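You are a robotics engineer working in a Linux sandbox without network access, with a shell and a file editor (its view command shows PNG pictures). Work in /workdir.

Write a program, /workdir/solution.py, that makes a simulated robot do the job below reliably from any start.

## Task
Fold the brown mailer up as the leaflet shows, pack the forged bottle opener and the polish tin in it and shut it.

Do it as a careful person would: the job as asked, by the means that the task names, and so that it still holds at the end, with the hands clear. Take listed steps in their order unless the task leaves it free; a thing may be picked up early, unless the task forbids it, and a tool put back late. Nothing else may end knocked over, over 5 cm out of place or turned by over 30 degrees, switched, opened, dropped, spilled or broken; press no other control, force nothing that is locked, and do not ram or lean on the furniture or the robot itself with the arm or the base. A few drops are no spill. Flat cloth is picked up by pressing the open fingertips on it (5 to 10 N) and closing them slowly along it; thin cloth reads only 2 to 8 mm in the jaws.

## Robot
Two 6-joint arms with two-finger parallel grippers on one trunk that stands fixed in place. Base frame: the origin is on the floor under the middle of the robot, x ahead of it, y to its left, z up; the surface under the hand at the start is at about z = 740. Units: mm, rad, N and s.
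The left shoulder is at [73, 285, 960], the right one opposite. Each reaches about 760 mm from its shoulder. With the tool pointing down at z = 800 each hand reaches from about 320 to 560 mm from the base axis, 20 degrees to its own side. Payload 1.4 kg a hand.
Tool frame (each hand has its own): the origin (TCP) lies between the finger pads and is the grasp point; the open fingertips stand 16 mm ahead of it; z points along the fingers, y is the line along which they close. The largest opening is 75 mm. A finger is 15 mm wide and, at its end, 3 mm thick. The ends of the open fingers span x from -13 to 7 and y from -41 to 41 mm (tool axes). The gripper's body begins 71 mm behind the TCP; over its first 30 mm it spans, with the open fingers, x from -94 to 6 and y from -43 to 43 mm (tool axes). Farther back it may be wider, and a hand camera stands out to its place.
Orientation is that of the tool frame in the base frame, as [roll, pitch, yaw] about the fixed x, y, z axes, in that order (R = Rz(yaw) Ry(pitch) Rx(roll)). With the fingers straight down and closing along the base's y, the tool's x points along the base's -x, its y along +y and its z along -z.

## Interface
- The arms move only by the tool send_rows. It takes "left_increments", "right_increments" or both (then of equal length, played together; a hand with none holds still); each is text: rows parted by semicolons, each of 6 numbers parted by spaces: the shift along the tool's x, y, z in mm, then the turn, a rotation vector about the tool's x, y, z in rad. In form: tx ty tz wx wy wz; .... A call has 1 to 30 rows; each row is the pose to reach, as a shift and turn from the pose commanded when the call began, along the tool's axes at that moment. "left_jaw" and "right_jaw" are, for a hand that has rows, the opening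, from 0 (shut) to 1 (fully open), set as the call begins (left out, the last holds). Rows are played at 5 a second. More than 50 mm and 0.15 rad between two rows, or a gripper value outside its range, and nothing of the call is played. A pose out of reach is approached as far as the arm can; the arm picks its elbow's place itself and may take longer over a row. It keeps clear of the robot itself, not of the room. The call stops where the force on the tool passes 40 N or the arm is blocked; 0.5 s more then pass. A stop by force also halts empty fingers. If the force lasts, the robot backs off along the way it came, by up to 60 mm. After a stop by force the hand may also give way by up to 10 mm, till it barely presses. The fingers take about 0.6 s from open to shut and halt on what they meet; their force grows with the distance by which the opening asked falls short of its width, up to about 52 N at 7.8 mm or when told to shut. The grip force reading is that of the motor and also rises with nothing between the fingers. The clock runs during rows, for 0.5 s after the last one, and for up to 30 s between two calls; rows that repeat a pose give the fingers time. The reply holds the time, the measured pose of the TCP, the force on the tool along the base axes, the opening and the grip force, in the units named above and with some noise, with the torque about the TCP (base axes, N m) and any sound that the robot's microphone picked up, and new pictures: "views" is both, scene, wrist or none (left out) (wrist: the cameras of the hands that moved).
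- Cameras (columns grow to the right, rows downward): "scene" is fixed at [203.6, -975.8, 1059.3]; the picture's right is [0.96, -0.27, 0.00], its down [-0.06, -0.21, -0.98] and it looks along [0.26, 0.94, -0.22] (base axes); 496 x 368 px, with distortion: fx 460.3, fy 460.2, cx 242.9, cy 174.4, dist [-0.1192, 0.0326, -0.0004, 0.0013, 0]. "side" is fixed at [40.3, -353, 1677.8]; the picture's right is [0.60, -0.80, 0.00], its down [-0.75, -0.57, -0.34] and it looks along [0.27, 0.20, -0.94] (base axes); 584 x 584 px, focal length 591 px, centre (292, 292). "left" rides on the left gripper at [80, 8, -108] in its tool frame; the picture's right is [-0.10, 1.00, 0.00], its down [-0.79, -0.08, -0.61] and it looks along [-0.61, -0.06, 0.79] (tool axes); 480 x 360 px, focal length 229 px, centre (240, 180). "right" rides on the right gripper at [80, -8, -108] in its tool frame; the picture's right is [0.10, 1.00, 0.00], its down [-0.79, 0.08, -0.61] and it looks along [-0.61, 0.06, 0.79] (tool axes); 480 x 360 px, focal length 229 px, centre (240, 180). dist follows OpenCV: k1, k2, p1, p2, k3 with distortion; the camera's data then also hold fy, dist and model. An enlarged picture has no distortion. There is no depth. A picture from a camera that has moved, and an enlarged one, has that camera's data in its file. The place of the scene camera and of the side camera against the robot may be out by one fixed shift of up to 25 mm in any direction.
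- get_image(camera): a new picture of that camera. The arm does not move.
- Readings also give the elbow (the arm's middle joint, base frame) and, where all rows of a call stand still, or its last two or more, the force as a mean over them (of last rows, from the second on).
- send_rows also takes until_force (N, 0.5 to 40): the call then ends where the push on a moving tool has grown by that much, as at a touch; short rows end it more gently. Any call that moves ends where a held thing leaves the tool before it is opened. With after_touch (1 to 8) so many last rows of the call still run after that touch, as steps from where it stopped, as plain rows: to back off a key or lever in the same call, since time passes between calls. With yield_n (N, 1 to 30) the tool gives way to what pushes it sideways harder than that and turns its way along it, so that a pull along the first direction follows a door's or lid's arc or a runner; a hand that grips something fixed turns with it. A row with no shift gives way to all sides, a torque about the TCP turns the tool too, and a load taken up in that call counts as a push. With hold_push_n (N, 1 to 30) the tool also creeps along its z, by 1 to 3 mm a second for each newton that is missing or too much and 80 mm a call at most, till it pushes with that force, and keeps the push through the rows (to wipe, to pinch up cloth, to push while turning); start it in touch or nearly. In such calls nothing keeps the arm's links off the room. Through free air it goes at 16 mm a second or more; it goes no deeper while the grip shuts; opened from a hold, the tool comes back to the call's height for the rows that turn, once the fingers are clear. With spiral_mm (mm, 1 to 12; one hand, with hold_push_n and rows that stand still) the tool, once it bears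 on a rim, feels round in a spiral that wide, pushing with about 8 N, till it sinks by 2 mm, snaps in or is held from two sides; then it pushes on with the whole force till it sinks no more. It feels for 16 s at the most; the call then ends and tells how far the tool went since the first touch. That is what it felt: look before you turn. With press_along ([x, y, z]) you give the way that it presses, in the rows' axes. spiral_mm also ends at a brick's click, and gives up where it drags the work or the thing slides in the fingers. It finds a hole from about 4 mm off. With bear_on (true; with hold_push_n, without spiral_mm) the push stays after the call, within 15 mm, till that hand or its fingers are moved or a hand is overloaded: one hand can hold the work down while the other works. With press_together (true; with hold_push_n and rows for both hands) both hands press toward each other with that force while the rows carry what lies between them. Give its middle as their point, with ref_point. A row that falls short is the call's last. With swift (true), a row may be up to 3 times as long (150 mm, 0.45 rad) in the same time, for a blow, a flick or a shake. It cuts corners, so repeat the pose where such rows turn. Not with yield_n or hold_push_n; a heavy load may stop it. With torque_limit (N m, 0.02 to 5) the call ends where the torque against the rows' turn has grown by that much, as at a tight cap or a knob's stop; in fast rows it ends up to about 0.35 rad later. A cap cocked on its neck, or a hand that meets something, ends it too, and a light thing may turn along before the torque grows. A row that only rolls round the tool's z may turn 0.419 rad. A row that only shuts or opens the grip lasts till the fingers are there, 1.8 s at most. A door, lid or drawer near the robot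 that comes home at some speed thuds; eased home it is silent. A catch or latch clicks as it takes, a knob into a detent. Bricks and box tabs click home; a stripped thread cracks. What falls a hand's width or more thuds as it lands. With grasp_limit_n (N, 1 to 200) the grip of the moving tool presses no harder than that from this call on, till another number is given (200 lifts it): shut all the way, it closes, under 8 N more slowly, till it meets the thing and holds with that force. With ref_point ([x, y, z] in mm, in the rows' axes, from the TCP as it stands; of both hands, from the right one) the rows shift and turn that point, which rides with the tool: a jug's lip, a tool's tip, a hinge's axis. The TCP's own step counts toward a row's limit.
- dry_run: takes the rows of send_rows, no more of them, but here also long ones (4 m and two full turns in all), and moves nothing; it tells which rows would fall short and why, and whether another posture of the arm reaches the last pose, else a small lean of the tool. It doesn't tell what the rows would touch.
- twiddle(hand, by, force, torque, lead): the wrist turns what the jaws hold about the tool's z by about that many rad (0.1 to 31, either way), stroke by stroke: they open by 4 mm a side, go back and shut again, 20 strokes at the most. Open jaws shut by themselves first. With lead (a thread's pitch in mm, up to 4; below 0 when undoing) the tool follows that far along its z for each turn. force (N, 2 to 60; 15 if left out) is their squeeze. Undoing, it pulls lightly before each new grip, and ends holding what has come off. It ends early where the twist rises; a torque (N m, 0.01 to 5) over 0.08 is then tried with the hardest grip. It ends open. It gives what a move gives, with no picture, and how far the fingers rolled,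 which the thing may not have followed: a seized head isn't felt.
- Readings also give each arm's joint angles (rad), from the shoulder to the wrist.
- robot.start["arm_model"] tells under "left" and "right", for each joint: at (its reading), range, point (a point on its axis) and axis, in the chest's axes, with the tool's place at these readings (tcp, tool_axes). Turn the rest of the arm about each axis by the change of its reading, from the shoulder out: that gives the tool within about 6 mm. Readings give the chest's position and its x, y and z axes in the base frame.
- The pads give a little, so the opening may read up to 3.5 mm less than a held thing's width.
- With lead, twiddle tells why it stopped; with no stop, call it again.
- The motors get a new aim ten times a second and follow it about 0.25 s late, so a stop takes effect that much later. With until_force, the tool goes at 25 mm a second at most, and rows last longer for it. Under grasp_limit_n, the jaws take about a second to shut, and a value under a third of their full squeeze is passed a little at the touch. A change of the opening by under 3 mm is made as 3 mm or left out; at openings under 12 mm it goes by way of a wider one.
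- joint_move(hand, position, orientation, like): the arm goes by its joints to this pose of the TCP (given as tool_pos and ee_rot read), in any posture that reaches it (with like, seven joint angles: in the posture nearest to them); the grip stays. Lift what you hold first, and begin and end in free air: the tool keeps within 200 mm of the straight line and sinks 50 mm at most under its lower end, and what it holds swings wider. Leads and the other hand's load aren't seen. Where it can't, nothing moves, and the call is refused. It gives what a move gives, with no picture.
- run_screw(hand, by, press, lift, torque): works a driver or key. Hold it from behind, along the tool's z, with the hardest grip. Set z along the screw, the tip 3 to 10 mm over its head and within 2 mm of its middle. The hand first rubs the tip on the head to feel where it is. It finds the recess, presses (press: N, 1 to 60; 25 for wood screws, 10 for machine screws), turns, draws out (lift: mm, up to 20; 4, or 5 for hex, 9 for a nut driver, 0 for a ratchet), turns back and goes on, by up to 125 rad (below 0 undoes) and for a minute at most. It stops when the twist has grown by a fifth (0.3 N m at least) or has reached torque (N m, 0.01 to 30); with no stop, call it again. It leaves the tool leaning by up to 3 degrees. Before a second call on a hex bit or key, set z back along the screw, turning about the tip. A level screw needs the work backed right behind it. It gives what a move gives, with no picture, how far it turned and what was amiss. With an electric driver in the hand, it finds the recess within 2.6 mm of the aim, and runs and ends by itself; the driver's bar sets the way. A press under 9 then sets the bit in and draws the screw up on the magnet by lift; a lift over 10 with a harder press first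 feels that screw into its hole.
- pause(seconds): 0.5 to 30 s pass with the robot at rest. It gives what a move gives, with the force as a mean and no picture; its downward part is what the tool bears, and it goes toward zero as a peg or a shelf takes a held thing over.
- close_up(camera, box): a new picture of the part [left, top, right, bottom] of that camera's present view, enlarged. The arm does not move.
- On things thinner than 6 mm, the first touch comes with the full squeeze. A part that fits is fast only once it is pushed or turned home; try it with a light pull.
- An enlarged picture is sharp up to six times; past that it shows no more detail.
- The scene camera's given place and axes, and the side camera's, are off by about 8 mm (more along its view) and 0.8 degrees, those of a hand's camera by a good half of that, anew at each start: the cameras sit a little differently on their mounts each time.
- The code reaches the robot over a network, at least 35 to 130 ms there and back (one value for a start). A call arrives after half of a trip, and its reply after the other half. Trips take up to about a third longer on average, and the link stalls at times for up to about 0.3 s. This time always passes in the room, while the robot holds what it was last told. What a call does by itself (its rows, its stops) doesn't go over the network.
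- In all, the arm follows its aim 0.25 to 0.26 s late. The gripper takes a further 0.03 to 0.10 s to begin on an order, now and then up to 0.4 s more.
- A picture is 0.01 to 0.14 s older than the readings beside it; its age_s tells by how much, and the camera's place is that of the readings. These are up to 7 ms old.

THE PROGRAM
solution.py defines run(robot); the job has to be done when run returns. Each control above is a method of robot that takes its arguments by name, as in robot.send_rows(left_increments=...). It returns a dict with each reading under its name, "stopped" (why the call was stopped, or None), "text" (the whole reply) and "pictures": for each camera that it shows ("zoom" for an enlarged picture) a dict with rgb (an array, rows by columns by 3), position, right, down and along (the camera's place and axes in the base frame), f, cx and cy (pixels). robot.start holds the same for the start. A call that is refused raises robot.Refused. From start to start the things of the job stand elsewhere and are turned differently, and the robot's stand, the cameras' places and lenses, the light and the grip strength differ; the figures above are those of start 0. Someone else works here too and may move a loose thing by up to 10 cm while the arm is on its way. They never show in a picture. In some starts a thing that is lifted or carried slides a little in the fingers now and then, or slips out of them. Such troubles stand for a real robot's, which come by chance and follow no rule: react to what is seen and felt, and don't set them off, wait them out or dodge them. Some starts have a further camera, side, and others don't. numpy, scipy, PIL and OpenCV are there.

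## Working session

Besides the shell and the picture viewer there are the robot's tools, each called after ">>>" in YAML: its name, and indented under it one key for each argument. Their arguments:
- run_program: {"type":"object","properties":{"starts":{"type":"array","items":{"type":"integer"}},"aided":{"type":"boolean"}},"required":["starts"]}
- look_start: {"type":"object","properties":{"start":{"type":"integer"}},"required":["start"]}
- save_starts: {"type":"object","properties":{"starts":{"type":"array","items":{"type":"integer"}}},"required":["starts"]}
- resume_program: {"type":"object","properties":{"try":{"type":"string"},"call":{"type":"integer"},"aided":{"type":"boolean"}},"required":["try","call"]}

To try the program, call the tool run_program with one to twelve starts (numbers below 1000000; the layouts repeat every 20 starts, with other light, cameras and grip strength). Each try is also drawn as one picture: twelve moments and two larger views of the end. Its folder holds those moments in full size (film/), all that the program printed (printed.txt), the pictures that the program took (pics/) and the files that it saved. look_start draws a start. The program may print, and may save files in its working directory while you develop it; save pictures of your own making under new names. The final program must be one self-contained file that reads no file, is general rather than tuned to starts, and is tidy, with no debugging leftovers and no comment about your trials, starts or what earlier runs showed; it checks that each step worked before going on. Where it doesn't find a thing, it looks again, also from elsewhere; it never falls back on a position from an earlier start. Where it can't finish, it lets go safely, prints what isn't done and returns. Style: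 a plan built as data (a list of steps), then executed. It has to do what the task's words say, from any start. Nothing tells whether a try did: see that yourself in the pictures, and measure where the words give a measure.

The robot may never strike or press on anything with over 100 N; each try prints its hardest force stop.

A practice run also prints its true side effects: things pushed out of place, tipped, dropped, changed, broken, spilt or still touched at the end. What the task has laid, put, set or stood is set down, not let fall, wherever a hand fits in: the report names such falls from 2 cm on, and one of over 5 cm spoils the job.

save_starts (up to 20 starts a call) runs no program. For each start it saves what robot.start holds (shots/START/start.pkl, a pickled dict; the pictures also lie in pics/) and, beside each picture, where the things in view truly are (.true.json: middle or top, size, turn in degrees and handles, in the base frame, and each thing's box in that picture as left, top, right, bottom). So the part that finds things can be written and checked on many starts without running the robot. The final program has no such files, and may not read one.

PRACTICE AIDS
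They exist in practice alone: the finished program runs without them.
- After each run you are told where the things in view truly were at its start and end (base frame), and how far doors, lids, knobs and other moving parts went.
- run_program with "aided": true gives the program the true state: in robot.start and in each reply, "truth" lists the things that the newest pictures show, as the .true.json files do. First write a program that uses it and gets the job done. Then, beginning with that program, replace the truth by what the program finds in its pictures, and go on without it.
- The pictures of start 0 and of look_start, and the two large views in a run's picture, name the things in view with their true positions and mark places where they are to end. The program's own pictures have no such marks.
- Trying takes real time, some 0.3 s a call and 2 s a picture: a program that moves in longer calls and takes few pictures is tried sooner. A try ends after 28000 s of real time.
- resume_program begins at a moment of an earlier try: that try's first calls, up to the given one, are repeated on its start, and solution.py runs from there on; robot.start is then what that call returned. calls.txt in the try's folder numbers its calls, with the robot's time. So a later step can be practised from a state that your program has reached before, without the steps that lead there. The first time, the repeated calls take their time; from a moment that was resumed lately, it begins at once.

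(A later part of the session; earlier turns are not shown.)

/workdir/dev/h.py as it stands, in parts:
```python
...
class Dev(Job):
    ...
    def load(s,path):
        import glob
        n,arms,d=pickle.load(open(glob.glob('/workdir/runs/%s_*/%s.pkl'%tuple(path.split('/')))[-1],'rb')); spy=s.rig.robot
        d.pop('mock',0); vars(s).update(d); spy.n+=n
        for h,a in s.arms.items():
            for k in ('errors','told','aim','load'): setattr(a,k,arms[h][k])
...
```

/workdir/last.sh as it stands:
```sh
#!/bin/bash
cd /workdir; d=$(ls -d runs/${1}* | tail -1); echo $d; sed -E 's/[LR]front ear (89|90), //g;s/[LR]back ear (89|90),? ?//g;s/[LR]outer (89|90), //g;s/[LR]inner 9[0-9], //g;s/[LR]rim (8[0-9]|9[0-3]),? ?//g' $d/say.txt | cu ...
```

```bash
cd /workdir && cat src/h_steps.py
```

```text
# ---------------------------------------------------------------- the steps

DRAG_SPOTS = [(u * s, v) for s in (-1, 1) for u, v in ((183, 0), (120, -78), (120, 78), (104, 175), (55, 240), (55, -80))]
EAR_HOLD = Hold(lean(30, -20, -30), 10, 25, 22)
FLOOR_HOLD = Hold(lean(35, -12, -45), 10, 10, 19)
MIDDLE = np.array([0, 70.0, 0])


def drag_pose(hand, box, spot, middle, height, push=NO_PUSH):
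    """Shut fingers on a spot of the blank; their lean suits the arm when the blank lies at middle."""
    place = apply(middle, (*spot, 0))
    toward = np.degrees(np.arctan2(300 * SIDE[hand] - place[1], 60 - place[0]))
    tilt = np.interp(np.hypot(place[0] - 60, place[1] - 300 * SIDE[hand]), (380, 600), (0, 40))
    R = middle[:3, :3].T @ slant(tilt, toward, toward - 50 * SIDE[hand])
    return box @ tip(R, (*spot, CARD + height))[0], np.asarray(push, float)


def plan_stroke(job, path):
    """The two spots, far apart, by which the hands can drag the blank along this path."""
    middle, usable = path[len(path) // 2], {}
    for hand, arm in job.arms.items():
        def fits(spot):
            places = [apply(box, (*spot, 0)) for box in path]
            return all(p[0] > job.front + 15 and p[1] * SIDE[hand] > -60 for p in places) and all(
                arm.joints_for(drag_pose(hand, box, spot, middle, h)[0]) is not None
                for box in (path[0], middle, path[-1]) for h in (-20, 60))
        usable[hand] = [spot for spot in DRAG_SPOTS if fits(spot)]

    def apart(pair):
        return min((box[:2, :2] @ np.subtract(*pair))[1] for box in path)
    pair = max(((a, b) for a in usable['left'] for b in usable['right']), key=apart, default=None)
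    return dict(zip(HANDS, pair)) if pair and apart(pair) > 150 else None


def drag_blank(job):
    """One stroke that brings the flat blank toward its working place."""
    start, end = (place_of(T @ shift(*MIDDLE)) for T in (job.box, job.bench))
    way = np.r_[end[:2] - start[:2], wrap(end[2] - start[2])]
    for most in (50, 30, 15):
        stroke = way * (1, 1, min(1, most / (abs(way[2]) + 1e-9)))
        n = int(max(np.linalg.norm(stroke[:2]) / 15, abs(stroke[2]) / 4)) + 2
        path = [on_table(*(start + stroke * s)) @ shift(*-MIDDLE) for s in np.linspace(0, 1, n + 1)]
        spots = plan_stroke(job, path)
        if spots:
            break
    else:
        raise Failed('the blank lies out of reach')
    middle, down = path[len(path) // 2], -6 * UP

    def goals(box, *heights, push=NO_PUSH):
        return {h: [drag_pose(h, box, spots[h], middle, height, push) for height in heights] for h in HANDS}

    def sliding(hand, a, b):
        return drag_pose(hand, b, spots[hand], middle, 0,
                         down + 5.5 * unit(apply(b, (*spots[hand], 0)) - apply(a, (*spots[hand], 0))))

    for hand, (goal,) in goals(path[0], 60).items():
        job.rig.fly({hand: goal[0]}, {hand: 0}, rest=0)
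    job.rig.move(goals(path[0], 8, 0), step=15, rest=0)
    job.rig.move(goals(path[0], 0, push=down), rest=2)
    job.rig.move({h: [sliding(h, a, b) for a, b in zip(path, path[1:])] for h in HANDS}, rest=2)
    job.rig.move(goals(path[-1], 0, push=down), rest=0)
    job.rig.move(goals(path[-1], 0, 10, 60), rest=0)
    job.box = path[-1]


def lift_side_flap(job, side):
    hold = Hold(lean(46, 20, -60), -130, 35, 22)
    job.press(side, hold)
    job.lift_edge(side, hold, (-SIDE_END, 10), (1, 0), 57, 13, lean(-9, 0, 270))
    job.stand_by(side, rest=0)
    job.unpress(side, hold)
    job.angles.update({side + ' rim': 10, side + ' inner': 12})


def crease_rim(job, side):
    """Takes the raised inner wall by its faces and bends it up while pulling, which creases the rim's hinge."""
    hold, v, width = Hold(lean(46, 20, -60), -130, 35, 22), 10, 38

    def under(u, w):
        return tip(lean(-45, 0, 270), (u, v, w), NO_PUSH, width, -np.sign(lean(-45, 0, 270)[0, 1]) * width / 2)

    def grip(rim, inner, pull=0):
        along = outward(rim + inner)
        return at(pointing(-along, np.array([0, -1, 0])), side_flap(0, rim, inner, 30, v), pull * along)

    job.press(side, hold)
    job.fly(side, under(-225, 60), width)
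    job.move(side, under(-222, 12), under(-217, 4.5), step=12, rest=2)
    job.move(side, under(-200, 4.5), grip(6, 39), step=5)
    job.move(side, grip(6, 39), jaw=0, rest=8, grasp_limit_n=25)
    job.note('pinched')
    job.move(side, grip(8, 39, 10), grip(28, 37, 10), grip(48, 37, 10), turn=4, rest=3)
    job.note('bent')
    job.move(side, grip(30, 26))
    job.move(side, grip(26, 22), jaw=25, rest=6, grasp_limit_n=200)
    job.move(side, backed(grip(26, 22), 45), moved(backed(grip(26, 22), 45), (0, 0, 40)), rest=0)
    job.stand_by(side, rest=0)
    job.unpress(side, hold)
    job.angles.update({side + ' rim': 26, side + ' inner': 11})


def lift_back_ear(job, side):
    hold = EAR_HOLD
    job.press(side, hold)
    job.lift_edge(side, hold, (-147.3, 77), (1, 0), 52, 8, lean(-9, 0, 270))
    job.stand_by(side, rest=0)
    job.unpress(side, hold)
    job.angles[side + ' back ear'] = 22


def crease_back_ear(job, side):
    """Pushes the raised ear far over, so that it springs back to about upright."""
    hold, now = EAR_HOLD, job.angles[side + ' back ear']

    def finger(deg, r=42, off=5, push=0):
        place = (-EAR_U, 80, CARD / 2) + r * outward(deg) + off * outward(deg - 90)
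        return at(lean(-40, 0, 270), place, push * outward(deg + 90))

    start = tip(lean(-40, 0, 270), (-160, 80, 4.5)) if now < 40 else finger(now - 25)
    job.press(side, hold)
    job.fly(side, moved(start, (0, 0, 70)))
    job.move(side, start, step=15, rest=2)
    if now < 40:
        job.move(side, tip(lean(-40, 0, 270), (-143, 80, 4.5)), step=6, rest=0)
    job.move(side, *[finger(a, push=1.5) for a in np.arange(160, max(now, 30), -13)[::-1]], step=10, rest=2)
    job.note('over')
    job.rig.wait(8)
    job.move(side, *[finger(a, off=8) for a in (140, 120, 100, 80, 60)], moved(finger(60), (0, 0, 60)), rest=0)
    job.stand_by(side, rest=0)
    job.unpress(side, hold)
    job.angles[side + ' back ear'] = 92


def back_ear(deg, dv, push=NO_PUSH, ahead=0.0):
    """The pinch on the left back ear when the back wall stands at this angle."""
    return at(lean(0, dv, 270), (-EAR_U, FLOOR_V + ahead, CARD / 2) + rx(deg) @ (0, 22, 36), push)


def raise_back(job):
    """Both hands take the back ears, stand the back wall up by them and draw the mailer to where there is room."""
    way = np.clip(job.far - place_of(job.box)[0], 0, 130)
    first = next((dv for dv in (20, 15, 10, 5)
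                  if all(job.reaches(h, moved(back_ear(0, dv), (0, 8, 8))) for h in HANDS)), 0)
    turned = first + 40
    job.fly_both(moved(back_ear(0, 0), (0, 0, 60)), 44)
    job.move_both(moved(back_ear(0, 0), (0, 0, 15)), back_ear(0, first), step=15, rest=2)
    job.move_both(back_ear(0, first), jaw=0, rest=6)
    job.move_both(*[back_ear(a, first - a, -3 * UP, way * (1 - cosd(a))) for a in range(0, turned + 1, 5)],
                  back_ear(turned, -40, (0, 2, -3), way), step=10, rest=2)
    job.box = job.box @ shift(y=way)
    job.move_both(back_ear(turned, -40, (0, -2, -8)), jaw=0, rest=4, grasp_limit_n=10)
    job.move_both(*[back_ear(a, -40, (0, -2, -8)) for a in range(turned + 5, 91, 5)], rest=2)
    job.move_both(back_ear(90, -40, (0, 0, -8)), jaw=0, rest=3, grasp_limit_n=200)
    job.note('90')
    job.rig.wait(10)
    job.move_both(*[back_ear(a, 50 - a, -3 * UP) for a in range(85, 44, -5)], back_ear(45, 5), rest=2)
    job.note('45')
    job.move_both(back_ear(45, 5), jaw=40, rest=4)
    job.move_both(moved(back_ear(45, -5), (0, -15, 70)), rest=0)
    job.angles['back'] = 50


def take_back_ear(job, dv):
    """The right hand pinches its back ear. Gives the goals by which it turns the back wall from there."""
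    now = job.angles['back']

    def turned(deg, push=NO_PUSH):
        return back_ear(deg, dv + now - deg, push)

    job.fly('right', moved(back_ear(now, -15), (0, -15, 70)), 44)
    job.move('right', turned(now), step=15, rest=1)
    job.move('right', turned(now), jaw=0, rest=6)
    return turned


def front_finger(deg, slack=0):
    """The pad of one open finger holds the front wall at this angle, when it would rest at slack."""
    along, normal = rx(-deg) @ (0, -1, 0), rx(-deg) @ -UP
    place = (-45, -FLOOR_V, CARD / 2) + WALL_H * along + 1.5 * normal + 18 * rx(-max(deg, 55)) @ (0, 1, 0)
    force = np.clip(12 * (deg - slack), 0, 170 + deg) / (WALL_H if deg < 55 else WALL_H - 18)
    return at(lean(-30, -35, 180), np.maximum(place, (-999, -999, 7)), force * rx(-max(deg, 35)) @ UP, -25)


def crease_front(job):
    """Pushes the front wall far over, so that it springs back to about upright."""
    hold, now = FLOOR_HOLD, job.angles['front']
    if now < 22:
        ear, back, now = take_back_ear(job, -15), job.angles['back'], 24
        job.move('right', ear(back - 11, -3 * UP), rest=2)
        job.fly('left', moved(front_finger(now), (0, -15, 60)), 50)
        job.move('left', moved(front_finger(now), (0, -15, 0)), moved(front_finger(now), (0, 0, 0)), step=12, rest=2)
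        job.move('right', ear(back - 6), rest=1)
        job.move('right', ear(back - 6), jaw=40, rest=4)
        job.move('right', moved(ear(back), (0, -15, 70)), rest=0)
        job.note('propped')
        job.fly('left', hold.clear(), hand='right')
        job.move('left', hold=[hold.over(20), hold.over(8)], step=15)
        job.move('left', front_finger(now), hold=[hold.over(4), hold.over(0), hold.on(newtons=4), hold.on()], rest=2)
        job.note('pressed')
    else:
        job.press('left', hold)
        job.fly('left', moved(front_finger(now), (0, -15, 60)), 50)
        job.move('left', moved(front_finger(now), (0, -15, 0)), step=15, rest=1)
    job.move('left', *[front_finger(a, now - 20) for a in np.linspace(now, job.overbend, 14)], step=10, rest=2)
    job.note('over')
    job.rig.wait(20)
    job.note('held')
    job.move('left', *[front_finger(a, 100) for a in np.linspace(job.overbend, 75, 8)],
             moved(front_finger(75), (0, -10, 60)), step=12)
    job.stand_by('left', rest=0)
    job.unpress('left', hold)
    job.angles['front'] = 90


def crease_front_ear(job, side):
    """Takes the ear from above and turns it far in, so that it springs back to about square."""
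    wall, now = job.angles['front'], job.angles[side + ' front ear']
    hold = Hold(lean(30, 0, -60), 125, 0, 15)

    def grip(deg, turn=None):
        ear = panel_frames({'front': min(wall, 92), 'left front ear': deg})['left front ear']
        return at(lean(0, 0, 360 - (deg if turn is None else turn)), apply(ear, (-EAR_U - 36, -FLOOR_V - 32, CARD / 2)))

    start = max(now, 25)
    job.press(side, hold)
    job.fly(side, moved(grip(now + 5, start), (0, 0, 60)), 44)
    job.move(side, grip(now + 5, start), step=15, rest=1)
    job.move(side, grip(start), jaw=0, rest=6, step=6, grasp_limit_n=15)
    job.note('pinched')
    job.move(side, *[grip(a) for a in np.linspace(start, 160, 20)], rest=2)
    job.note('over')
    job.rig.wait(8)
    job.move(side, *[grip(a) for a in np.linspace(160, 95, 10)])
    job.move(side, grip(95), jaw=25, rest=4, grasp_limit_n=200)
    job.move(side, moved(grip(95), (0, 0, 70)), rest=0)
    job.stand_by(side, rest=0)
    job.unpress(side, hold)
    job.angles[side + ' front ear'] = 93


def roll(job, side):
    """Stands the outer wall up, rolls the inner wall over the ears and pinches it home."""
    v, bend = -6, job.angles[side + ' inner'] + 3

    def finger(place, du=0, width=0, push=(0, 0)):
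        R = ry(du) @ lean(0, -27, 270)
        return at(R, (place[0], v, place[-1]), (push[0], 0, push[1]), np.sign(R[0, 1]) * width / 2)

    def flap(outer, rim, inner, r, off=3.5):
        return side_flap(outer, rim, inner, r, v, off)

    job.fly(side, finger((-225, 60), -45))
    job.move(side, finger((-212, 14), -45), step=15, rest=0)
    job.move(side, finger((-190, 11), -45), finger((-168, 10), -45), finger(flap(10, 36, bend, 10), -45, 0, (1, 2)),
             finger(flap(25, 36, bend, 10), -45, 0, (1, 2)), finger(flap(45, 35, bend, 10), -35, 0, (2, 1)),
             finger(flap(65, 35, bend, 10), -15, 0, (2, 0)), finger(flap(80, 35, bend, 12), 0, 0, (2, 0)), step=8)
    job.note('80')
    job.move(side, finger(flap(85, 38, bend, 15), 0, 40, (2, -1)), jaw=40, step=8, rest=2)
    job.move(side, finger(flap(89, 55, bend + 3, 18), 0, 40, (1, -2)), finger(flap(89, 75, bend + 5, 18), 0, 40, (1, -3)),
             finger(flap(89, 90, bend + 5, 20), 0, 40, (1, -4)), step=6)
    job.note('over')
    for inner in (45, 65):
        place = flap(89, 90, inner, 30, 1.5)
        job.move(side, finger(place, 0, place[0] + 100, (3, -4)), jaw=place[0] + 100, step=6)
    job.note('65')
    clicks = job.rig.clicks
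    job.move(side, finger((-92, 28), push=(1, 2)), jaw=0, rest=6)
    job.note('pinched')
    job.move(side, finger((-95, 26), push=(0, -6)), jaw=0, rest=6, grasp_limit_n=10)
    job.move(side, finger((-95, 18), push=(0, -10)), step=4, rest=3)
    job.note('down')
    job.move(side, finger((-95, 24)), jaw=30, rest=4, grasp_limit_n=200)
    job.move(side, backed(finger((-95, 24)), 60), rest=0)
    if job.rig.clicks > clicks:
        seat = Hold(lean(0, -27, 270), -92.5, 0, 20, WALL_H + CARD)
        job.move(side, seat.over(20), jaw=0, rest=2)
        job.move(side, seat.over(6), seat.over(0), seat.on(newtons=4), seat.on(), step=12, rest=2)
        job.note('seated')
        job.move(side, seat.on(newtons=3), seat.over(0), moved(seat.over(0), (-20, -30, 60)), rest=0)
    job.stand_by(side, rest=0)
    job.angles.update({side + ' outer': 90, side + ' rim': 90, side + ' inner': 90})


def roll_first_side(job):
    """The right hand holds the back wall upright by its ear while the left side is rolled."""
    ear, now = take_back_ear(job, 0), job.angles['back']
    job.move('right', *[ear(a, -(4 + (a - now) / 4) * UP) for a in np.linspace(now, 90, 9)], ear(90, -18 * UP), rest=2)
    job.angles['back'] = 90
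    job.note('held')
    roll(job, 'left')
    job.move('right', ear(90))
    job.move('right', ear(90), jaw=30, rest=4)
    job.move('right', backed(ear(90), 90), rest=0)


def roll_second_side(job):
    hold = Hold(lean(12, -25, 270), 25, -10)
    job.press('right', hold)
    roll(job, 'right')
    job.unpress('right', hold)




# ---------------------------------------------------------------- the wares

class Ware:
    """A thing to pack: its hand, how it is gripped, and the grip and place with which it goes into the tray."""

    def __init__(self, hand, width, newtons, lean_in_tray, place_in_tray):
        self.hand, self.width, self.newtons = hand, width, newtons
        self.R, self.place = lean_in_tray, place_in_tray


WARES = {'opener': Ware('right', 18, 200, lean(10, -15, 0), (0, 22)),
         'tin': Ware('left', 50, 30, lean(0, -20, 270), (0, -19))}
GRIP_HEIGHT = 4.0


def grip_at(R, place, height=0.0, push=NO_PUSH):
    return tip(R, (place[0], place[1], TABLE_Z + GRIP_HEIGHT + height), push)


def plate_gap(T):
    """How far the hand stays from the plate on which the robot stands."""
    points = apply(T, [(x, y, -75) for x in (-94, 7) for y in (-46, 46)] + [(102, 0, -100), (-44, 0, -166)])
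    return np.hypot(np.maximum(points[:, 0] - 160, 0), np.maximum(points[:, 2] - 856, 0)).min()


def grips_for(job, name, R):
    """The ways in which a hand that leans like R, turned about the upright, can take a ware: the easiest first."""
    ware, (x, y, yaw) = WARES[name], place_of(job.things[name])
    arm, found = job.arms[ware.hand], []
    camera = np.degrees(np.arctan2(R[1, 0], R[0, 0]))
    for bearing in (yaw, yaw + 180) if name == 'opener' else range(0, 360, 20):
        turned = rz(bearing - camera) @ R
        poses = [grip_at(turned, (x, y), height)[0] for height in (0, 85)]
        postures = [arm.joints_for(T) for T in poses]
        if all(q is not None for q in postures) and plate_gap(poses[0]) > 30:
            found.append((abs(postures[0][5]), turned))
    return [turned for _, turned in sorted(found, key=lambda f: f[0])]


def holding(job, name):
    ware = WARES[name]
    return abs(job.arms[ware.hand].width - ware.width) < 7


def carry(job, name, R, R_end, end, rise, via=()):
    """Picks a ware up with these tool axes and sets it down at end, on a surface that lies end[2] over the table."""
    ware, rig, start = WARES[name], job.rig, job.things[name][:3, 3]
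    hand = ware.hand
    rig.fly({hand: grip_at(R, start, 85)[0]}, {hand: min(75, ware.width + 35)}, rest=0, grasp_limit_n=200)
    rig.move({hand: [grip_at(R, start, 30), grip_at(R, start)]}, step=15, rest=2)
    rig.move({hand: [grip_at(R, start)]}, {hand: 0}, rest=7, grasp_limit_n=ware.newtons)
    job.note('gripped', pt=apply(inv(job.box), start), size=300)
    rig.move({hand: [grip_at(R, start, rise)]}, step=15, rest=0)
    for place in (*via, end):
        if not holding(job, name):
            rig.move({hand: [job.arms[hand].tool()]}, {hand: 75}, grasp_limit_n=200)
            raise Failed(f'the {name} is not in the hand')
        rig.fly({hand: grip_at(R_end, place, rise)[0]}, rest=0)
    rig.move({hand: [grip_at(R_end, end, end[2] + 12)]}, step=12, rest=0)
    rig.move({hand: [grip_at(R_end, end, end[2]), grip_at(R_end, end, end[2], -3 * UP)]}, step=5, rest=2)
    job.note('set')
    rig.move({hand: [grip_at(R_end, end, end[2])]}, {hand: ware.width + 10}, rest=4, grasp_limit_n=200)
    rig.move({hand: [backed(grip_at(R_end, end, end[2]), 90)]}, step=15, rest=0)


def pack(job, name):
    ware = WARES[name]
    R_end = job.box[:3, :3] @ ware.R
    grips = grips_for(job, name, R_end)
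    if not grips:
        raise Failed(f'the {name} cannot be taken where it lies')
    beside = apply(job.box, (-230 * SIDE[ware.hand], -30, 0))
    via = [beside, apply(job.box, (-100 * SIDE[ware.hand], -30, 0))]
    carry(job, name, grips[0], R_end, (*apply(job.box, (*ware.place, 0))[:2], CARD), 75, via)


# ---------------------------------------------------------------- the lid

def tuck_grip(lid, tuck, push=NO_PUSH):
    """The right hand's pinch on the tuck flap."""
    frame = panel_frames({'back': 90, 'lid': lid, 'tuck': tuck})['tuck']
    return at(rx(lid + tuck) @ lean(45, 0, 0), apply(frame, (5, TUCK_V + 14, CARD / 2)), push)


def crease_wing(job, side, then_tuck=False):
    """The other hand holds the lid by its tuck flap; a finger pushes the wing far over."""
    lid = panel_frames({'back': 90})['lid']

    def finger(deg, off=5, push=0.0):
        place = (-WING_U, 182, CARD / 2) + 36 * outward(deg) + off * outward(deg - 90)
        R = lean(np.interp(deg, (60, 160), (-45, -40)), np.interp(deg, (0, 110), (0, -42)), 180)
        return at(R, apply(lid, place), push * lid[:3, :3] @ outward(deg + 90))

    def holder(against=NO_PUSH):
        return tuck_grip(0, 0, -8 * UP - against * (0, 0.7, 0))

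    job.fly(side, backed(tuck_grip(job.angles['lid'], 0), 70), 44, OTHER[side])
    job.move(side, hold=[tuck_grip(job.angles['lid'], 0)], step=15)
    job.move(side, hold=[tuck_grip(0, 0)], jaw=0, rest=5)
    job.fly(side, backed(finger(0, 18), 70))
    job.move(side, finger(0, 18), finger(0), hold=[holder()], step=15)
    job.note('ready', pt=(0, 50, 130), size=350)
    way = [finger(a, push=3) for a in np.linspace(0, 150, 15)]
    job.move(side, *way, hold=[holder(push) for _, push in way], step=12, turn=8, rest=2)
    job.note('over', pt=(0, 50, 130), size=350)
    job.rig.wait(8)
    job.move(side, *[finger(a, 8) for a in (130, 110, 90, 65)], backed(finger(65, 12), 60), hold=[holder()], rest=0)
    job.stand_by(side, rest=0)
    job.angles[side + ' wing'] = 92
    if then_tuck:
        job.move(side, hold=[tuck_grip(-a / 7.5, a, (0, 1.5, -5)) for a in np.linspace(0, 90, 16)], rest=2)
        job.note('tuck', pt=(0, 50, 130), size=350)
        job.rig.wait(5)
        job.move(side, hold=[tuck_grip(0, a, -3 * UP) for a in np.linspace(75, 50, 5)])
        job.angles['tuck'] = 50
    last = tuck_grip(0, job.angles['tuck'])
    job.move(side, hold=[last], jaw=30, rest=4)
    job.move(side, hold=[backed(last, 80)], rest=0)


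def lid_clasp(lid, tuck, push=NO_PUSH, width=None):
    """One fingertip on the tuck flap and the other on the lid, astride their fold. Gives the goal and the opening."""
    frames = panel_frames({'back': 90, 'lid': lid, 'tuck': tuck})
    on_tuck, on_lid = apply(frames['tuck'], (0, TUCK_V + 32, 0)), apply(frames['lid'], (0, TUCK_V - 32, 0))
    R = rx(max(0, tuck / 2 + lid - 90)) @ lean(-40, 0, 180)
    width = width or (on_lid - on_tuck) @ R[:, 1]
    return at(R, on_tuck - 3 * R[:, 2], push, -width / 2), width


def crease_tuck(job):
    """One finger pushes the tuck flap down toward the lid's hinge; then the jaws squeeze the fold."""
    lid, now = job.angles['lid'], job.angles['tuck']

    def pushed(tuck):
        return lid_clasp(lid, tuck, np.clip(0.16 * (tuck - now), 0, 6.5) * rx(lid + 15) @ -UP, 46)[0]

    job.fly('left', moved(pushed(now), (-40, 0, 45)), 46)
    job.move('left', moved(pushed(now), (0, 0, 6)), step=15)
    job.move('left', *[pushed(a) for a in np.linspace(now, 115, 9)], step=6, rest=2)
    job.note('115', pt=(0, 30, 130), size=300)
    for tuck in np.linspace(120, job.tuck_over, 4):
        goal, width = lid_clasp(lid, tuck, rx(lid) @ -UP * (180 - tuck) / 12)
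        job.move('left', goal, jaw=width, step=6, rest=2)
        job.note('%d' % tuck, pt=(0, 30, 130), size=300)
    job.rig.wait(20)
    goal, width = lid_clasp(lid, 115, width=50)
    job.move('left', goal, jaw=width, rest=3)
    job.move('left', moved(lid_clasp(lid, 80, width=50)[0], (-30, 0, 35)), step=12, rest=0)
    job.angles['tuck'] = 90


def shut(job):
    """Brings the lid down with the tuck flap bent in, so that it enters behind the front wall, and presses it home."""
    lid, tuck = job.angles['lid'], job.angles['tuck']

    def clasp(lid, bent):
        return lid_clasp(lid, bent, rx(lid) @ (0, -min(2, lid / 8), -(bent - tuck) / 12))

    first, width = clasp(lid, tuck)
    job.fly('left', moved(first, (-40, 0, 45)), width + 8)
    job.move('left', moved(first, (0, 0, 5)), step=15)
    for lid, bent in ((0, 105), (0, 120), (30, 120), (55, 120), (66, 120), (73, 118)):
        goal, width = clasp(lid, bent)
        job.move('left', goal, jaw=width, step=8, rest=2)
        job.note('%d %d' % (lid, bent), pt=(0, 0, 90), size=300)

    def top(lid, push=2):
        place = apply(panel_frames({'back': 90, 'lid': lid})['lid'], (0, TUCK_V - 25, -2))
        return at(rx(40) @ lean(-40, 0, 180), place, -push * UP, 30)

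    job.move('left', top(73), jaw=60, rest=2)
    job.move('left', top(80), top(90), top(90, 10), step=6, rest=3)
    job.note('home', pt=(0, 0, 90), size=300)
    job.move('left', moved(top(90), (0, -10, 80)), step=10)
    job.angles.update(lid=90, tuck=90)
```

```bash
cd /workdir && cat src/d_rig.py dev/h.py dev/y6.py
```

```text
# ---------------------------------------------------------------- the robot

class Arm:
    """One arm: what it reads, what it was told, and how the true arm differs from its readings."""

    SAG = np.array([0, 0.03, 0.13, 0.4, 0.6, 0.6])
    STIFFNESS = np.array([240, 280, 240, 20, 15, 13.0])
    # Expected sizes: camera mount (6), joint offsets in degrees (6), further sag in degrees per N m (6), foot (6).
    SPREAD = np.array([5, 5, 5, 1.5, 1.5, 1.5, 1, 1, 1, 4, 2, 2, 0.01, 0.03, 0.05, 0.12, 0.3, 0.5, 12, 12, 8, 3, 3, 0.1])

    def __init__(self, hand):
        self.hand = hand
        self.errors = np.zeros(24)
        self.q = self.read = self.told = self.aim = self.width = self.force = None
        self.load = np.zeros(3)

    def let_be(self):
        """After a stop, the command is what the arm reads."""
        self.told, self.aim, self.load = self.read, self.q, np.zeros(3)

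    def update(self, reply):
        h = self.hand
        self.read = pose(Rotation.from_euler('xyz', reply[h + '_ee_rot']).as_matrix(), reply[h + '_tool_pos'])
        self.q = np.delete(reply[h + '_joint angles'], 2)
        self.width = reply[h + '_width']
        self.force = np.array(reply.get(h + '_mean force', reply[h + '_contact_force']))

    def bend(self, torques, errors):
        return np.radians(errors[6:12] + (self.SAG + errors[12:18]) * torques)

    def foot(self, errors):
        at = shift(60, 300 * SIDE[self.hand], 920)
        return at @ nudge(errors[18:]) @ inv(at)

    def tool(self, q=None, errors=None, torques=None):
        """True pose of the tool at these readings."""
        q = self.q if q is None else q
        errors = self.errors if errors is None else errors
        torques = gravity_torques(self.hand, q) if torques is None else torques
        return self.foot(errors) @ fk(self.hand, q + self.bend(torques, errors))

    def camera(self, q=None, errors=None, torques=None):
        errors = self.errors if errors is None else errors
        return self.tool(q, errors, torques) @ camera_mount(self.hand) @ nudge(errors[:6])

    def joints_for(self, T, near=None):
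        """The readings at which the tool truly is at T, or None."""
        near = self.q if near is None else near
        true, short = ik(self.hand, inv(self.foot(self.errors)) @ T, near, limited=False)
        q = true - self.bend(gravity_torques(self.hand, true), self.errors)
        return q if short < 0.3 and joint_room(q) > 0.015 else None

    def levers(self, q):
        """Joint torques in N m for each newton at the fingertips."""
        frames, axes, points = chain(self.hand, q)
        return np.cross(axes, apply(frames[-1] @ TOOL_ZERO, (0, 0, TIP)) - points) / 1000

    def straining(self, q, load):
        """The command under which the soft arm stays at q while its fingertips push with this force."""
        return q + (1 / self.STIFFNESS + np.radians(self.SAG)) * (self.levers(q) @ load)

    def strain(self):
        return self.STIFFNESS * (ik(self.hand, self.told, self.q)[0] - self.q)

    def push(self):
        """The force with which the fingertips push, from how far the joints trail their command."""
        weights = np.array([0.2, 0.2, 0.2, 1, 1, 1])
        return np.linalg.lstsq(self.levers(self.q) * weights[:, None], self.strain() * weights, rcond=None)[0]

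    def fingertip(self):
        torques = gravity_torques(self.hand, self.q) - self.levers(self.q) @ self.push()
        return apply(self.tool(torques=torques), (0, 0, TIP))


class Rig:
    """Moves the two arms by true poses and takes pictures."""

    def __init__(self, robot):
        self.robot = robot
        self.arms = {hand: Arm(hand) for hand in HANDS}
        self.clicks = 0
        self.take(robot.start)
        for arm in self.arms.values():
            arm.let_be()

    def take(self, reply):
        self.reply = reply
        self.clicks += reply['text'].count('click')
        for arm in self.arms.values():
            arm.update(reply)
        return reply

    def views(self):
        """The hand cameras' pictures of the last reply."""
        pictures = self.reply.get('pictures') or {}
        return [View(h, self.arms[h].q, self.arms[h].width, pictures[h]) for h in HANDS if h in pictures]

    def look(self, hand):
        self.take(self.robot.get_image(camera=hand))
        return self.views()[0]

    def wait(self, seconds):
        self.take(self.robot.pause(seconds=seconds))

    def line(self, hand, goals, step=25.0, turn=6.0):
        """Rows that take the tool on straight lines through these goals: true poses, or poses with a push."""
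        arm = self.arms[hand]
        q, load = arm.aim, arm.load
        rows, last = [], arm.tool(q)
        for goal in goals:
            T, push = goal if isinstance(goal, tuple) else (goal, NO_PUSH)
            move = inv(last) @ T
            n = max(1, int(0.99 + max(np.linalg.norm(move[:3, 3]) / step, np.linalg.norm(push - load) / 5,
                                      np.degrees(np.linalg.norm(logr(move[:3, :3]))) / turn)))
            for s in np.arange(1, n + 1) / n:
                q = arm.joints_for(between(last, T, s), q)
                if q is None:
                    raise Failed(f'the {hand} hand does not reach {T[:3, 3].round()}')
                rows.append((q, load + (push - load) * s))
            last, load = T, push
        return rows

    def swing(self, hand, goals):
        """Rows that take the arm through these postures."""
        rows, last = [], self.arms[hand].aim
        for q in goals:
            fine = [fk(hand, last + (q - last) * s) for s in np.linspace(0, 1, 9)]
            moves = [inv(a) @ b for a, b in zip(fine, fine[1:])]
            n = int(8 * max(max(np.linalg.norm(m[:3, 3]) / 36, np.linalg.norm(logr(m[:3, :3])) / 0.12) for m in moves)) + 1
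            rows += [(last + (q - last) * (i + 1) / n, np.zeros(3)) for i in range(n)]
            last = q
        return rows

    def play(self, rows, jaws=None, rest=1, look=False, **options):
        """Plays rows for one hand or both."""
        n = max(map(len, rows.values())) + rest
        rows = {h: r + r[-1:] * (n - len(r)) for h, r in rows.items()}
        slips = 0
        while n > 0:
            call, loaded = dict(options), {h: (a.aim, a.load) for h, a in self.arms.items() if a.load.any()}
            for hand in rows:
                arm, part = self.arms[hand], rows[hand][:30]
                poses = [fk(hand, arm.straining(*row)) for row in part]
                call[hand + '_increments'] = '; '.join(
                    '%.3f %.3f %.3f %.5f %.5f %.5f' % (*T[:3, 3], *logr(T[:3, :3])) for T in inv(arm.told) @ poses)
                if jaws and hand in jaws:
                    call[hand + '_jaw'] = min(1.0, jaws[hand] / 75)
                arm.told, (arm.aim, arm.load) = poses[-1], part[-1]
            if look and n <= 30:
                call['views'] = 'wrist'
            reply = self.take(self.robot.send_rows(**call))
            trouble = reply['stopped'] or re.search('.*out of reach.*', reply['text'])
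            if not trouble:
                rows, n = {h: r[30:] for h, r in rows.items()}, n - 30
                continue
            for hand, arm in self.arms.items():
                if hand in rows or reply['stopped']:
                    arm.let_be()
            slips += 1
            if 'left the tool' not in str(trouble) or slips > 2:
                raise Failed(reply['stopped'] or trouble[0])
            # Card that springs off the fingers ends the call and unloads both arms: load them again and go on.
            done = int(re.search(r'row (\d+)', trouble)[1]) - 1
            rows = {h: r[done:] for h, r in {**{h: [row] * n for h, row in loaded.items()}, **rows}.items()}
            rows = {h: [(r[0][0], r[0][1] * s) for s in (0.25, 0.5, 0.75)] + r for h, r in rows.items()}
            n += 3 - done

    def move(self, goals, jaws=None, step=25.0, turn=6.0, **options):
        self.play({h: self.line(h, g, step, turn) for h, g in goals.items()}, jaws, **options)

    def fly(self, goals, jaws=None, **options):
        """Moves by the joints, through free air."""
        postures = {h: self.arms[h].joints_for(T) for h, T in goals.items()}
        for hand, q in postures.items():
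            if q is None:
                raise Failed(f'the {hand} hand does not reach {goals[hand][:3, 3].round()}')
        self.play({h: self.swing(h, [q]) for h, q in postures.items()}, jaws, **options)


class Calibration:
    """Finds each arm's errors from its camera's views of the flat blank."""

    def __init__(self, arms):
        self.arms = arms
        self.places = []
        self.sightings = []

    def add(self, view, camera, weight):
        self.sightings.append((view.hand, view.q, gravity_torques(view.hand, view.q), len(self.places) - 1,
                               inv(camera), weight))

    def misfits(self, hand, errors, places):
        arm, blanks = self.arms[hand], [inv(on_table(*p)) for p in places]
        return [weight @ twist(seen @ blanks[k] @ arm.camera(q, errors, torques))
                for h, q, torques, k, seen, weight in self.sightings if h == hand]

    def solve(self):
        """Gauss-Newton steps on both arms' errors and the blank's places; views that fit badly count less."""
        for _ in range(4):
            x = np.r_[self.arms['left'].errors, self.arms['right'].errors, np.ravel(self.places)]
            spread = np.r_[Arm.SPREAD, Arm.SPREAD, np.full(len(x) - 48, 1e3)]
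            A, b = [np.diag(1 / spread)], [np.r_[-x[:48] / spread[:48], np.zeros(len(x) - 48)]]
            for i, hand in enumerate(HANDS):
                def misfit(y):
                    return np.ravel(self.misfits(hand, y[24 * i:24 * i + 24], y[48:].reshape(-1, 3)))
                r = misfit(x)
                J = np.zeros((len(r), len(x)))
                for k in [*range(24 * i, 24 * i + 24), *range(48, len(x))]:
                    J[:, k] = (misfit(x + 0.01 * np.eye(len(x))[k]) - r) / 0.01
                size = np.linalg.norm(r.reshape(-1, 6), axis=1)
                trust = np.repeat(1 / np.sqrt(1 + (size / max(6, 2 * np.median(np.r_[size, 0]))) ** 2), 6)
                A.append(J * trust[:, None])
                b.append(-r * trust)
            x += np.linalg.lstsq(np.vstack(A), np.concatenate(b), rcond=None)[0]
            self.arms['left'].errors, self.arms['right'].errors = x[:24], x[24:48]
            self.places = list(x[48:].reshape(-1, 3))


import pickle, os, time
np.set_printoptions(suppress=True,precision=1,linewidth=170)
def say(*a):
    with open('say.txt','a') as f: print(*a,file=f)
class Spy:
    def __init__(s,robot): s._r=robot; s.start=robot.start; s.Refused=robot.Refused; s.log=[('start',{},robot.start,'')]; s.n=0; s.tag=''; s.truth={}
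    def __getattr__(s,name):
        f=getattr(s._r,name)
        def g(**k):
            s.n+=1
            r=f(**k); s.log.append((name,k,r,s.tag))
            if r.get('pictures'): s.truth.update(truths(r))
            if r.get('stopped') or 'out of reach' in r['text']: say('  !!',s.n,(r.get('stopped') or '')[:90],[x for x in r['text'].split('\n') if 'reach' in x])
            for x in r['text'].split('\n'):
                if 'heard' in x: say('  ~~',s.n,x)
            return r
        return g
    def save(s): pickle.dump(s.log,open('log.pkl','wb'))
def plain(k):
    k=k.replace('brown mailer ','').replace('wall top','rim').replace(' wall','').replace('lid wing','wing').replace(' flap','')
    return {'brown mailer':'box','polish tin':'tin','forged bottle opener':'opener'}.get(k,k)
def truths(r):
    T={plain(t['name']):t for t in r.get('truth') or []}; m=T.get('box')
    def pitch(k):
        a=rz(-m['yaw'])@T[k]['axis']*(1 if 'left' in k else -1); return np.degrees(np.arctan2(a[2],a[1]))
    if m and m['tilt']<2:
        for h in HANDS:
            if 'front' not in T and h+' front ear' in T: T['front']={'now':-pitch(h+' front ear')}
            if 'back' not in T and h+' back ear' in T: T['back']={'now':pitch(h+' back ear')}
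        for h in HANDS:
            if 'lid' not in T and h+' wing' in T and 'back' in T: T['lid']={'now':wrap(pitch(h+' wing')-T['back']['now'])}
    return T
def truth_line(T):
    m=T.get('box')
    return (str([int(c) for c in m['centre']])+' %g %g | '%(m['yaw'],m['tilt']) if m else '')+', '.join('%s %.0f'%(k.replace('left ','L').replace('right ','R'),t['now']) for k,t in sorted(T.items()) if 'now' in t and abs(t['now'])>1.5)
PIV={'front':(0,-56.4),'back':(0,56.4),'left outer':(-98.2,0),'right outer':(98.2,0)}
def truth_place(T):
    m=T.get('box')
    if not m: return None
    P=[((0,0),m['centre'][:2])]+[(p,T[k]['pivot'][:2]) for k,p in PIV.items() if 'pivot' in T.get(k,'')]
    return least_squares(lambda x:np.r_[np.ravel([apply(on_table(*x),(*p,0))[:2]-q for p,q in P]),x[2]-m['yaw']],[*m['centre'][:2],m['yaw']]).x
def zoom(spy,cams,cam,pt,size):
    p=cams[cam]; d=np.array(pt,float)-p['position']; z=d@p['along']
    x=p['f']*(d@p['right'])/z+p['cx'];y=p['f']*(d@p['down'])/z+p['cy'];w=p['f']*size/z/2
    H,W=p['rgb'].shape[:2]
    return spy.close_up(camera=cam,box=[int(max(0,x-w)),int(max(0,y-w*H/W)),int(min(W,x+w)),int(min(H,y+w*H/W))])
class Dev(Job):
    notes=True; side='left'; mock=False; label=''
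    def note(s,tag,pt=(0,30,50),size=480,cam='scene'):
        if s.mock or not s.notes: return
        spy=s.rig.robot; spy.tag=s.label+' '+tag; r=zoom(spy,s.cams,cam,apply(s.box,pt),size)
        say('  ',tag,*['%s%s%s%.0f'%(h[0],*(a.round().astype(int) for a in s.felt('left',h)),s.arms[h].width) for h in HANDS],truth_line(truths(r)))
    def believe(s):
        if s.mock: return
        T=s.rig.robot.truth; p=truth_place(T)
        if p is not None: s.box=s.off@on_table(*p)
        s.angles.update({k:t['now'] for k,t in T.items() if 'now' in t})
        for k in ('tin','opener'):
            if k in T: s.things[k]=s.off@on_table(*T[k]['centre'][:2],T[k]['yaw'])
    def look(s):
        spy=s.rig.robot; spy.tag=s.label+' look'; spy.truth={}
        s.stand_by(*HANDS,rest=2,look=True); s.believe(); say('look',spy.n,'t=%d'%s.rig.reply['t'],truth_line(spy.truth))
    def keep(s,name):
        if s.mock: return
        spy=s.rig.robot; d={k:v for k,v in vars(s).items() if k not in('rig','arms','cal','mock','notes')}
        pickle.dump((spy.n,{h:vars(a) for h,a in s.arms.items()},d),open('%s.pkl'%name,'wb')); say('checkpoint',name,spy.n)
    def load(s,path):
        import glob
        n,arms,d=pickle.load(open(glob.glob('/workdir/runs/%s_*/%s.pkl'%tuple(path.split('/')))[-1],'rb')); spy=s.rig.robot
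        d.pop('mock',0); vars(s).update(d); spy.n+=n
        for h,a in s.arms.items():
            for k in ('errors','told','aim','load'): setattr(a,k,arms[h][k])
    def do(s,f,*a,keep=True):
        s.label=' '.join([f.__name__]+[str(x)[0] for x in a]); say('==',s.label); f(s,*a); s.look()
        if keep: s.keep(s.label.replace(' ','_'))
def begin(robot):
    spy=Spy(robot)
    if 'left_joint angles' not in spy.start: spy.start=spy.pause(seconds=.5)
    job=Dev(spy); job.mock=hasattr(type(robot),'is_mock')
    if job.mock: robot.job=job
    return job
def run(robot):
    job=begin(robot)
    try: main(job)
    except Failed as e:
        import traceback; say('FAILED',e,[f.line[:100] for f in traceback.extract_tb(e.__traceback__)][2:-1]); job.note('failed')
    finally: job.rig.robot.save()
def main(job):
    job.load('066/pack_t'); job.tuck_over=176
    job.notes=False; job.do(crease_wing,'left'); job.do(crease_wing,'right',True); job.notes=True
    job.do(crease_tuck); job.do(shut); job.rig.wait(30); job.note('later',pt=(0,0,60),size=300)
```

```bash
cd /workdir && ls runs/068_start4 && ./last.sh 068 && python3 - <<'E'
import pickle
L=pickle.load(open('runs/068_start4/log.pkl','rb'))
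r=[x for x in L if x[2].get('truth')][-1][2]
for t in r['truth']:
    print({k:v for k,v in t.items() if k not in('box',)})
E
```

```text
calls.txt
crease_tuck.pkl
crease_wing_l.pkl
crease_wing_r_T.pkl
film
film.png
log.pkl
pics
printed.txt
say.txt
shut.pkl
solution.py
runs/068_start4
== crease_wing l
look 311 t=682 [421, -26, 741] -94 0 | back 90, front 90, Lwing 92, 
checkpoint crease_wing_l 311
== crease_wing r T
look 326 t=726 [421, -27, 741] -93 0 | back 89, front 90, Lwing 92, Rwing 90, tuck 49
checkpoint crease_wing_r_T 326
== crease_tuck
   115 l[ -7  37 160][  5   5 -12]46 r[207 -38 192][-1  0 -3]75 [421, -27, 741] -93 0 | back 91, front 90, Lwing 92, lid 21, Rwing 90, tuck 49
   120 l[ -7  42 145][ 0  0 -2]30 r[207 -38 192][ 0  0 -3]75 [421, -27, 741] -93 0 | back 91, front 90, Lwing 92, lid 18, Rwing 90, tuck 48
   138 l[ -6  46 139][ 0  0 -1]24 r[207 -38 192][-1  0 -3]75 [421, -27, 741] -93 0 | back 91, front 90, Lwing 92, lid 15, Rwing 90, tuck 48
   157 l[ -5  51 134][0 0 0]15 r[207 -38 191][ 0  0 -2]75 [421, -27, 741] -93 0 | back 91, front 90, Lwing 92, lid 12, Rwing 90, tuck 48
   176 l[ -2  55 135][0 0 0]6 r[207 -38 191][ 0  0 -2]75 [421, -27, 741] -93 0 | back 91, front 90, Lwing 92, lid 10, Rwing 90, tuck 48
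look 342 t=764 [419, -27, 741] -93 0 | back 91, front 90, Lwing 92, lid 10, Rwing 90, tuck 48
checkpoint crease_tuck 342
== shut
   0 105 l[ -5  41 155][ 0  0 -3]33 r[208 -37 191][ 0  0 -2]75 [419, -27, 741] -93 0 | back 91, front 90, Lwing 92, lid 18, Rwing 90, tuck 48
   0 120 l[ -8  44 143][-1 -1 -1]30 r[208 -37 191][ 0  0 -2]75 [419, -27, 741] -93 0 | back 91, front 90, Lwing 92, lid 18, Rwing 90, tuck 48
   30 120 l[ -7  14 118][-2 -3  0]35 r[208 -37 191][ 0  0 -2]75 [415, -27, 741] -92 0 | back 92, front 90, Lwing 92, lid 43, Rwing 90, tuck 48
   55 120 l[-7 -9 98][-3 -3  1]35 r[208 -37 191][ 0  0 -2]75 [415, -27, 741] -92 0 | back 92, front 90, Lwing 92, lid 68, Rwing 90, tuck 48
   66 120 l[ -6 -16  84][-5 -6  4]35 r[208 -37 191][ 0  0 -2]75 [415, -27, 741] -92 0 | back 92, front 90, Lwing 92, lid 80, Rwing 90, tuck 48
   73 118 l[ -5 -17  78][-4 -6  3]35 r[208 -37 191][ 0  0 -2]75 [415, -27, 741] -92 0 | back 91, front 90, Lwing 92, lid 86, Rwing 90, tuck 45
   home l[ 17 -20  92][  5   2 -25]58 r[208 -37 191][ 0  0 -2]75 [404, -38, 741] -91 0 | back 92, front 92, Lwing 92, lid 87, Rwing 90, tuck 32
look 361 t=787 [373, -23, 741] -92 0 | back 91, front 91, Lwing 92, lid 52, Rwing 90, tuck 39
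checkpoint shut 361
   later l[-201   -5  187][-1  0  4]75 r[210   4 191][-1  0 -2]75 [373, -23, 741] -92 0 | back 91, front 91, Lwing 92, lid 52, Rwing 90, tuck 39
{'name': 'brown mailer', 'centre': [373.0, -23.0, 741.0], 'size': [196.0, 113.0, 3.0], 'yaw': -92.0, 'tilt': 0, 'foot_top_z': [740.0, 743.0]}
{'name': 'forged bottle opener', 'centre': [395.0, -22.0, 753.0], 'size': [133.0, 38.0, 21.0], 'yaw': -91.0, 'tilt': 0, 'foot_top_z': [743.0, 764.0]}
{'name': 'brown mailer inside', 'top': [377.0, -23.0, 743.0], 'size': [152.0, 86.0], 'yaw': -92.0}
{'name': 'polish tin', 'centre': [358.0, -20.0, 753.0], 'size': [50.0, 50.0, 20.0], 'yaw': -25.0, 'tilt': 0, 'foot_top_z': [743.0, 763.0]}
{'name': 'brown mailer left lid wing', 'centre': [375.0, 64.0, 812.0], 'handles': [[356.0, 64.0, 806.0]], 'moves': 'turns', 'axis': [-0.8, 0.03, 0.59], 'pivot': [389.0, 64.0, 826.0], 'now': 91.6, 'shut_open': [90.0, 0.0]}
{'name': 'brown mailer right lid wing', 'centre': [369.0, -110.0, 812.0], 'handles': [[349.0, -109.0, 806.0]], 'moves': 'turns', 'axis': [0.8, -0.03, -0.59], 'pivot': [383.0, -110.0, 826.0], 'now': 90.2, 'shut_open': [90.0, 0.0]}
{'name': 'brown mailer left wall top', 'centre': [377.0, 72.0, 795.0], 'moves': 'turns', 'axis': [1.0, -0.04, 0.0], 'pivot': [377.0, 76.0, 794.0], 'now': 81.2, 'shut_open': [90.0, 0.0]}
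{'name': 'brown mailer right wall top', 'centre': [370.0, -118.0, 795.0], 'moves': 'turns', 'axis': [-1.0, 0.04, 0.0], 'pivot': [370.0, -122.0, 794.0], 'now': 82.6, 'shut_open': [90.0, 0.0]}
{'name': 'brown mailer left outer wall', 'centre': [377.0, 76.0, 768.0], 'moves': 'turns', 'axis': [1.0, -0.04, 0.0], 'pivot': [377.0, 75.0, 741.0], 'now': 89.5, 'shut_open': [90.0, 0.0]}
{'name': 'brown mailer left inner wall', 'centre': [377.0, 68.0, 770.0], 'handles': [[377.0, 68.0, 751.0]], 'moves': 'turns', 'axis': [1.0, -0.04, 0.0], 'pivot': [377.0, 69.0, 796.0], 'now': 98.0, 'shut_open': [90.0, 0.0]}
{'name': 'brown mailer right outer wall', 'centre': [370.0, -121.0, 768.0], 'moves': 'turns', 'axis': [-1.0, 0.04, 0.0], 'pivot': [370.0, -121.0, 741.0], 'now': 89.5, 'shut_open': [90.0, 0.0]}
{'name': 'brown mailer tuck flap', 'centre': [317.0, -21.0, 859.0], 'handles': [[302.0, -20.0, 858.0]], 'moves': 'turns', 'axis': [-0.04, -1.0, 0.0], 'pivot': [341.0, -22.0, 860.0], 'now': 38.9, 'shut_open': [90.0, 0.0]}
{'name': 'brown mailer lid', 'centre': [385.0, -23.0, 827.0], 'moves': 'turns', 'axis': [-0.04, -1.0, 0.0], 'pivot': [429.0, -25.0, 794.0], 'now': 52.3, 'shut_open': [90.0, 0.0]}
{'name': 'brown mailer front wall', 'centre': [317.0, -21.0, 768.0], 'moves': 'turns', 'axis': [0.04, 1.0, 0.0], 'pivot': [317.0, -21.0, 741.0], 'now': 90.7, 'shut_open': [90.0, 0.0]}
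{'name': 'brown mailer back wall', 'centre': [429.0, -25.0, 768.0], 'moves': 'turns', 'axis': [-0.04, -1.0, 0.0], 'pivot': [430.0, -25.0, 741.0], 'now': 91.3, 'shut_open': [90.0, 0.0]}
{'name': 'leaflet', 'centre': [780.0, -76.0, 873.0], 'size': [420.0, 193.0, 265.0], 'yaw': -83.0, 'tilt': 0, 'foot_top_z': [740.0, 1005.0]}
```

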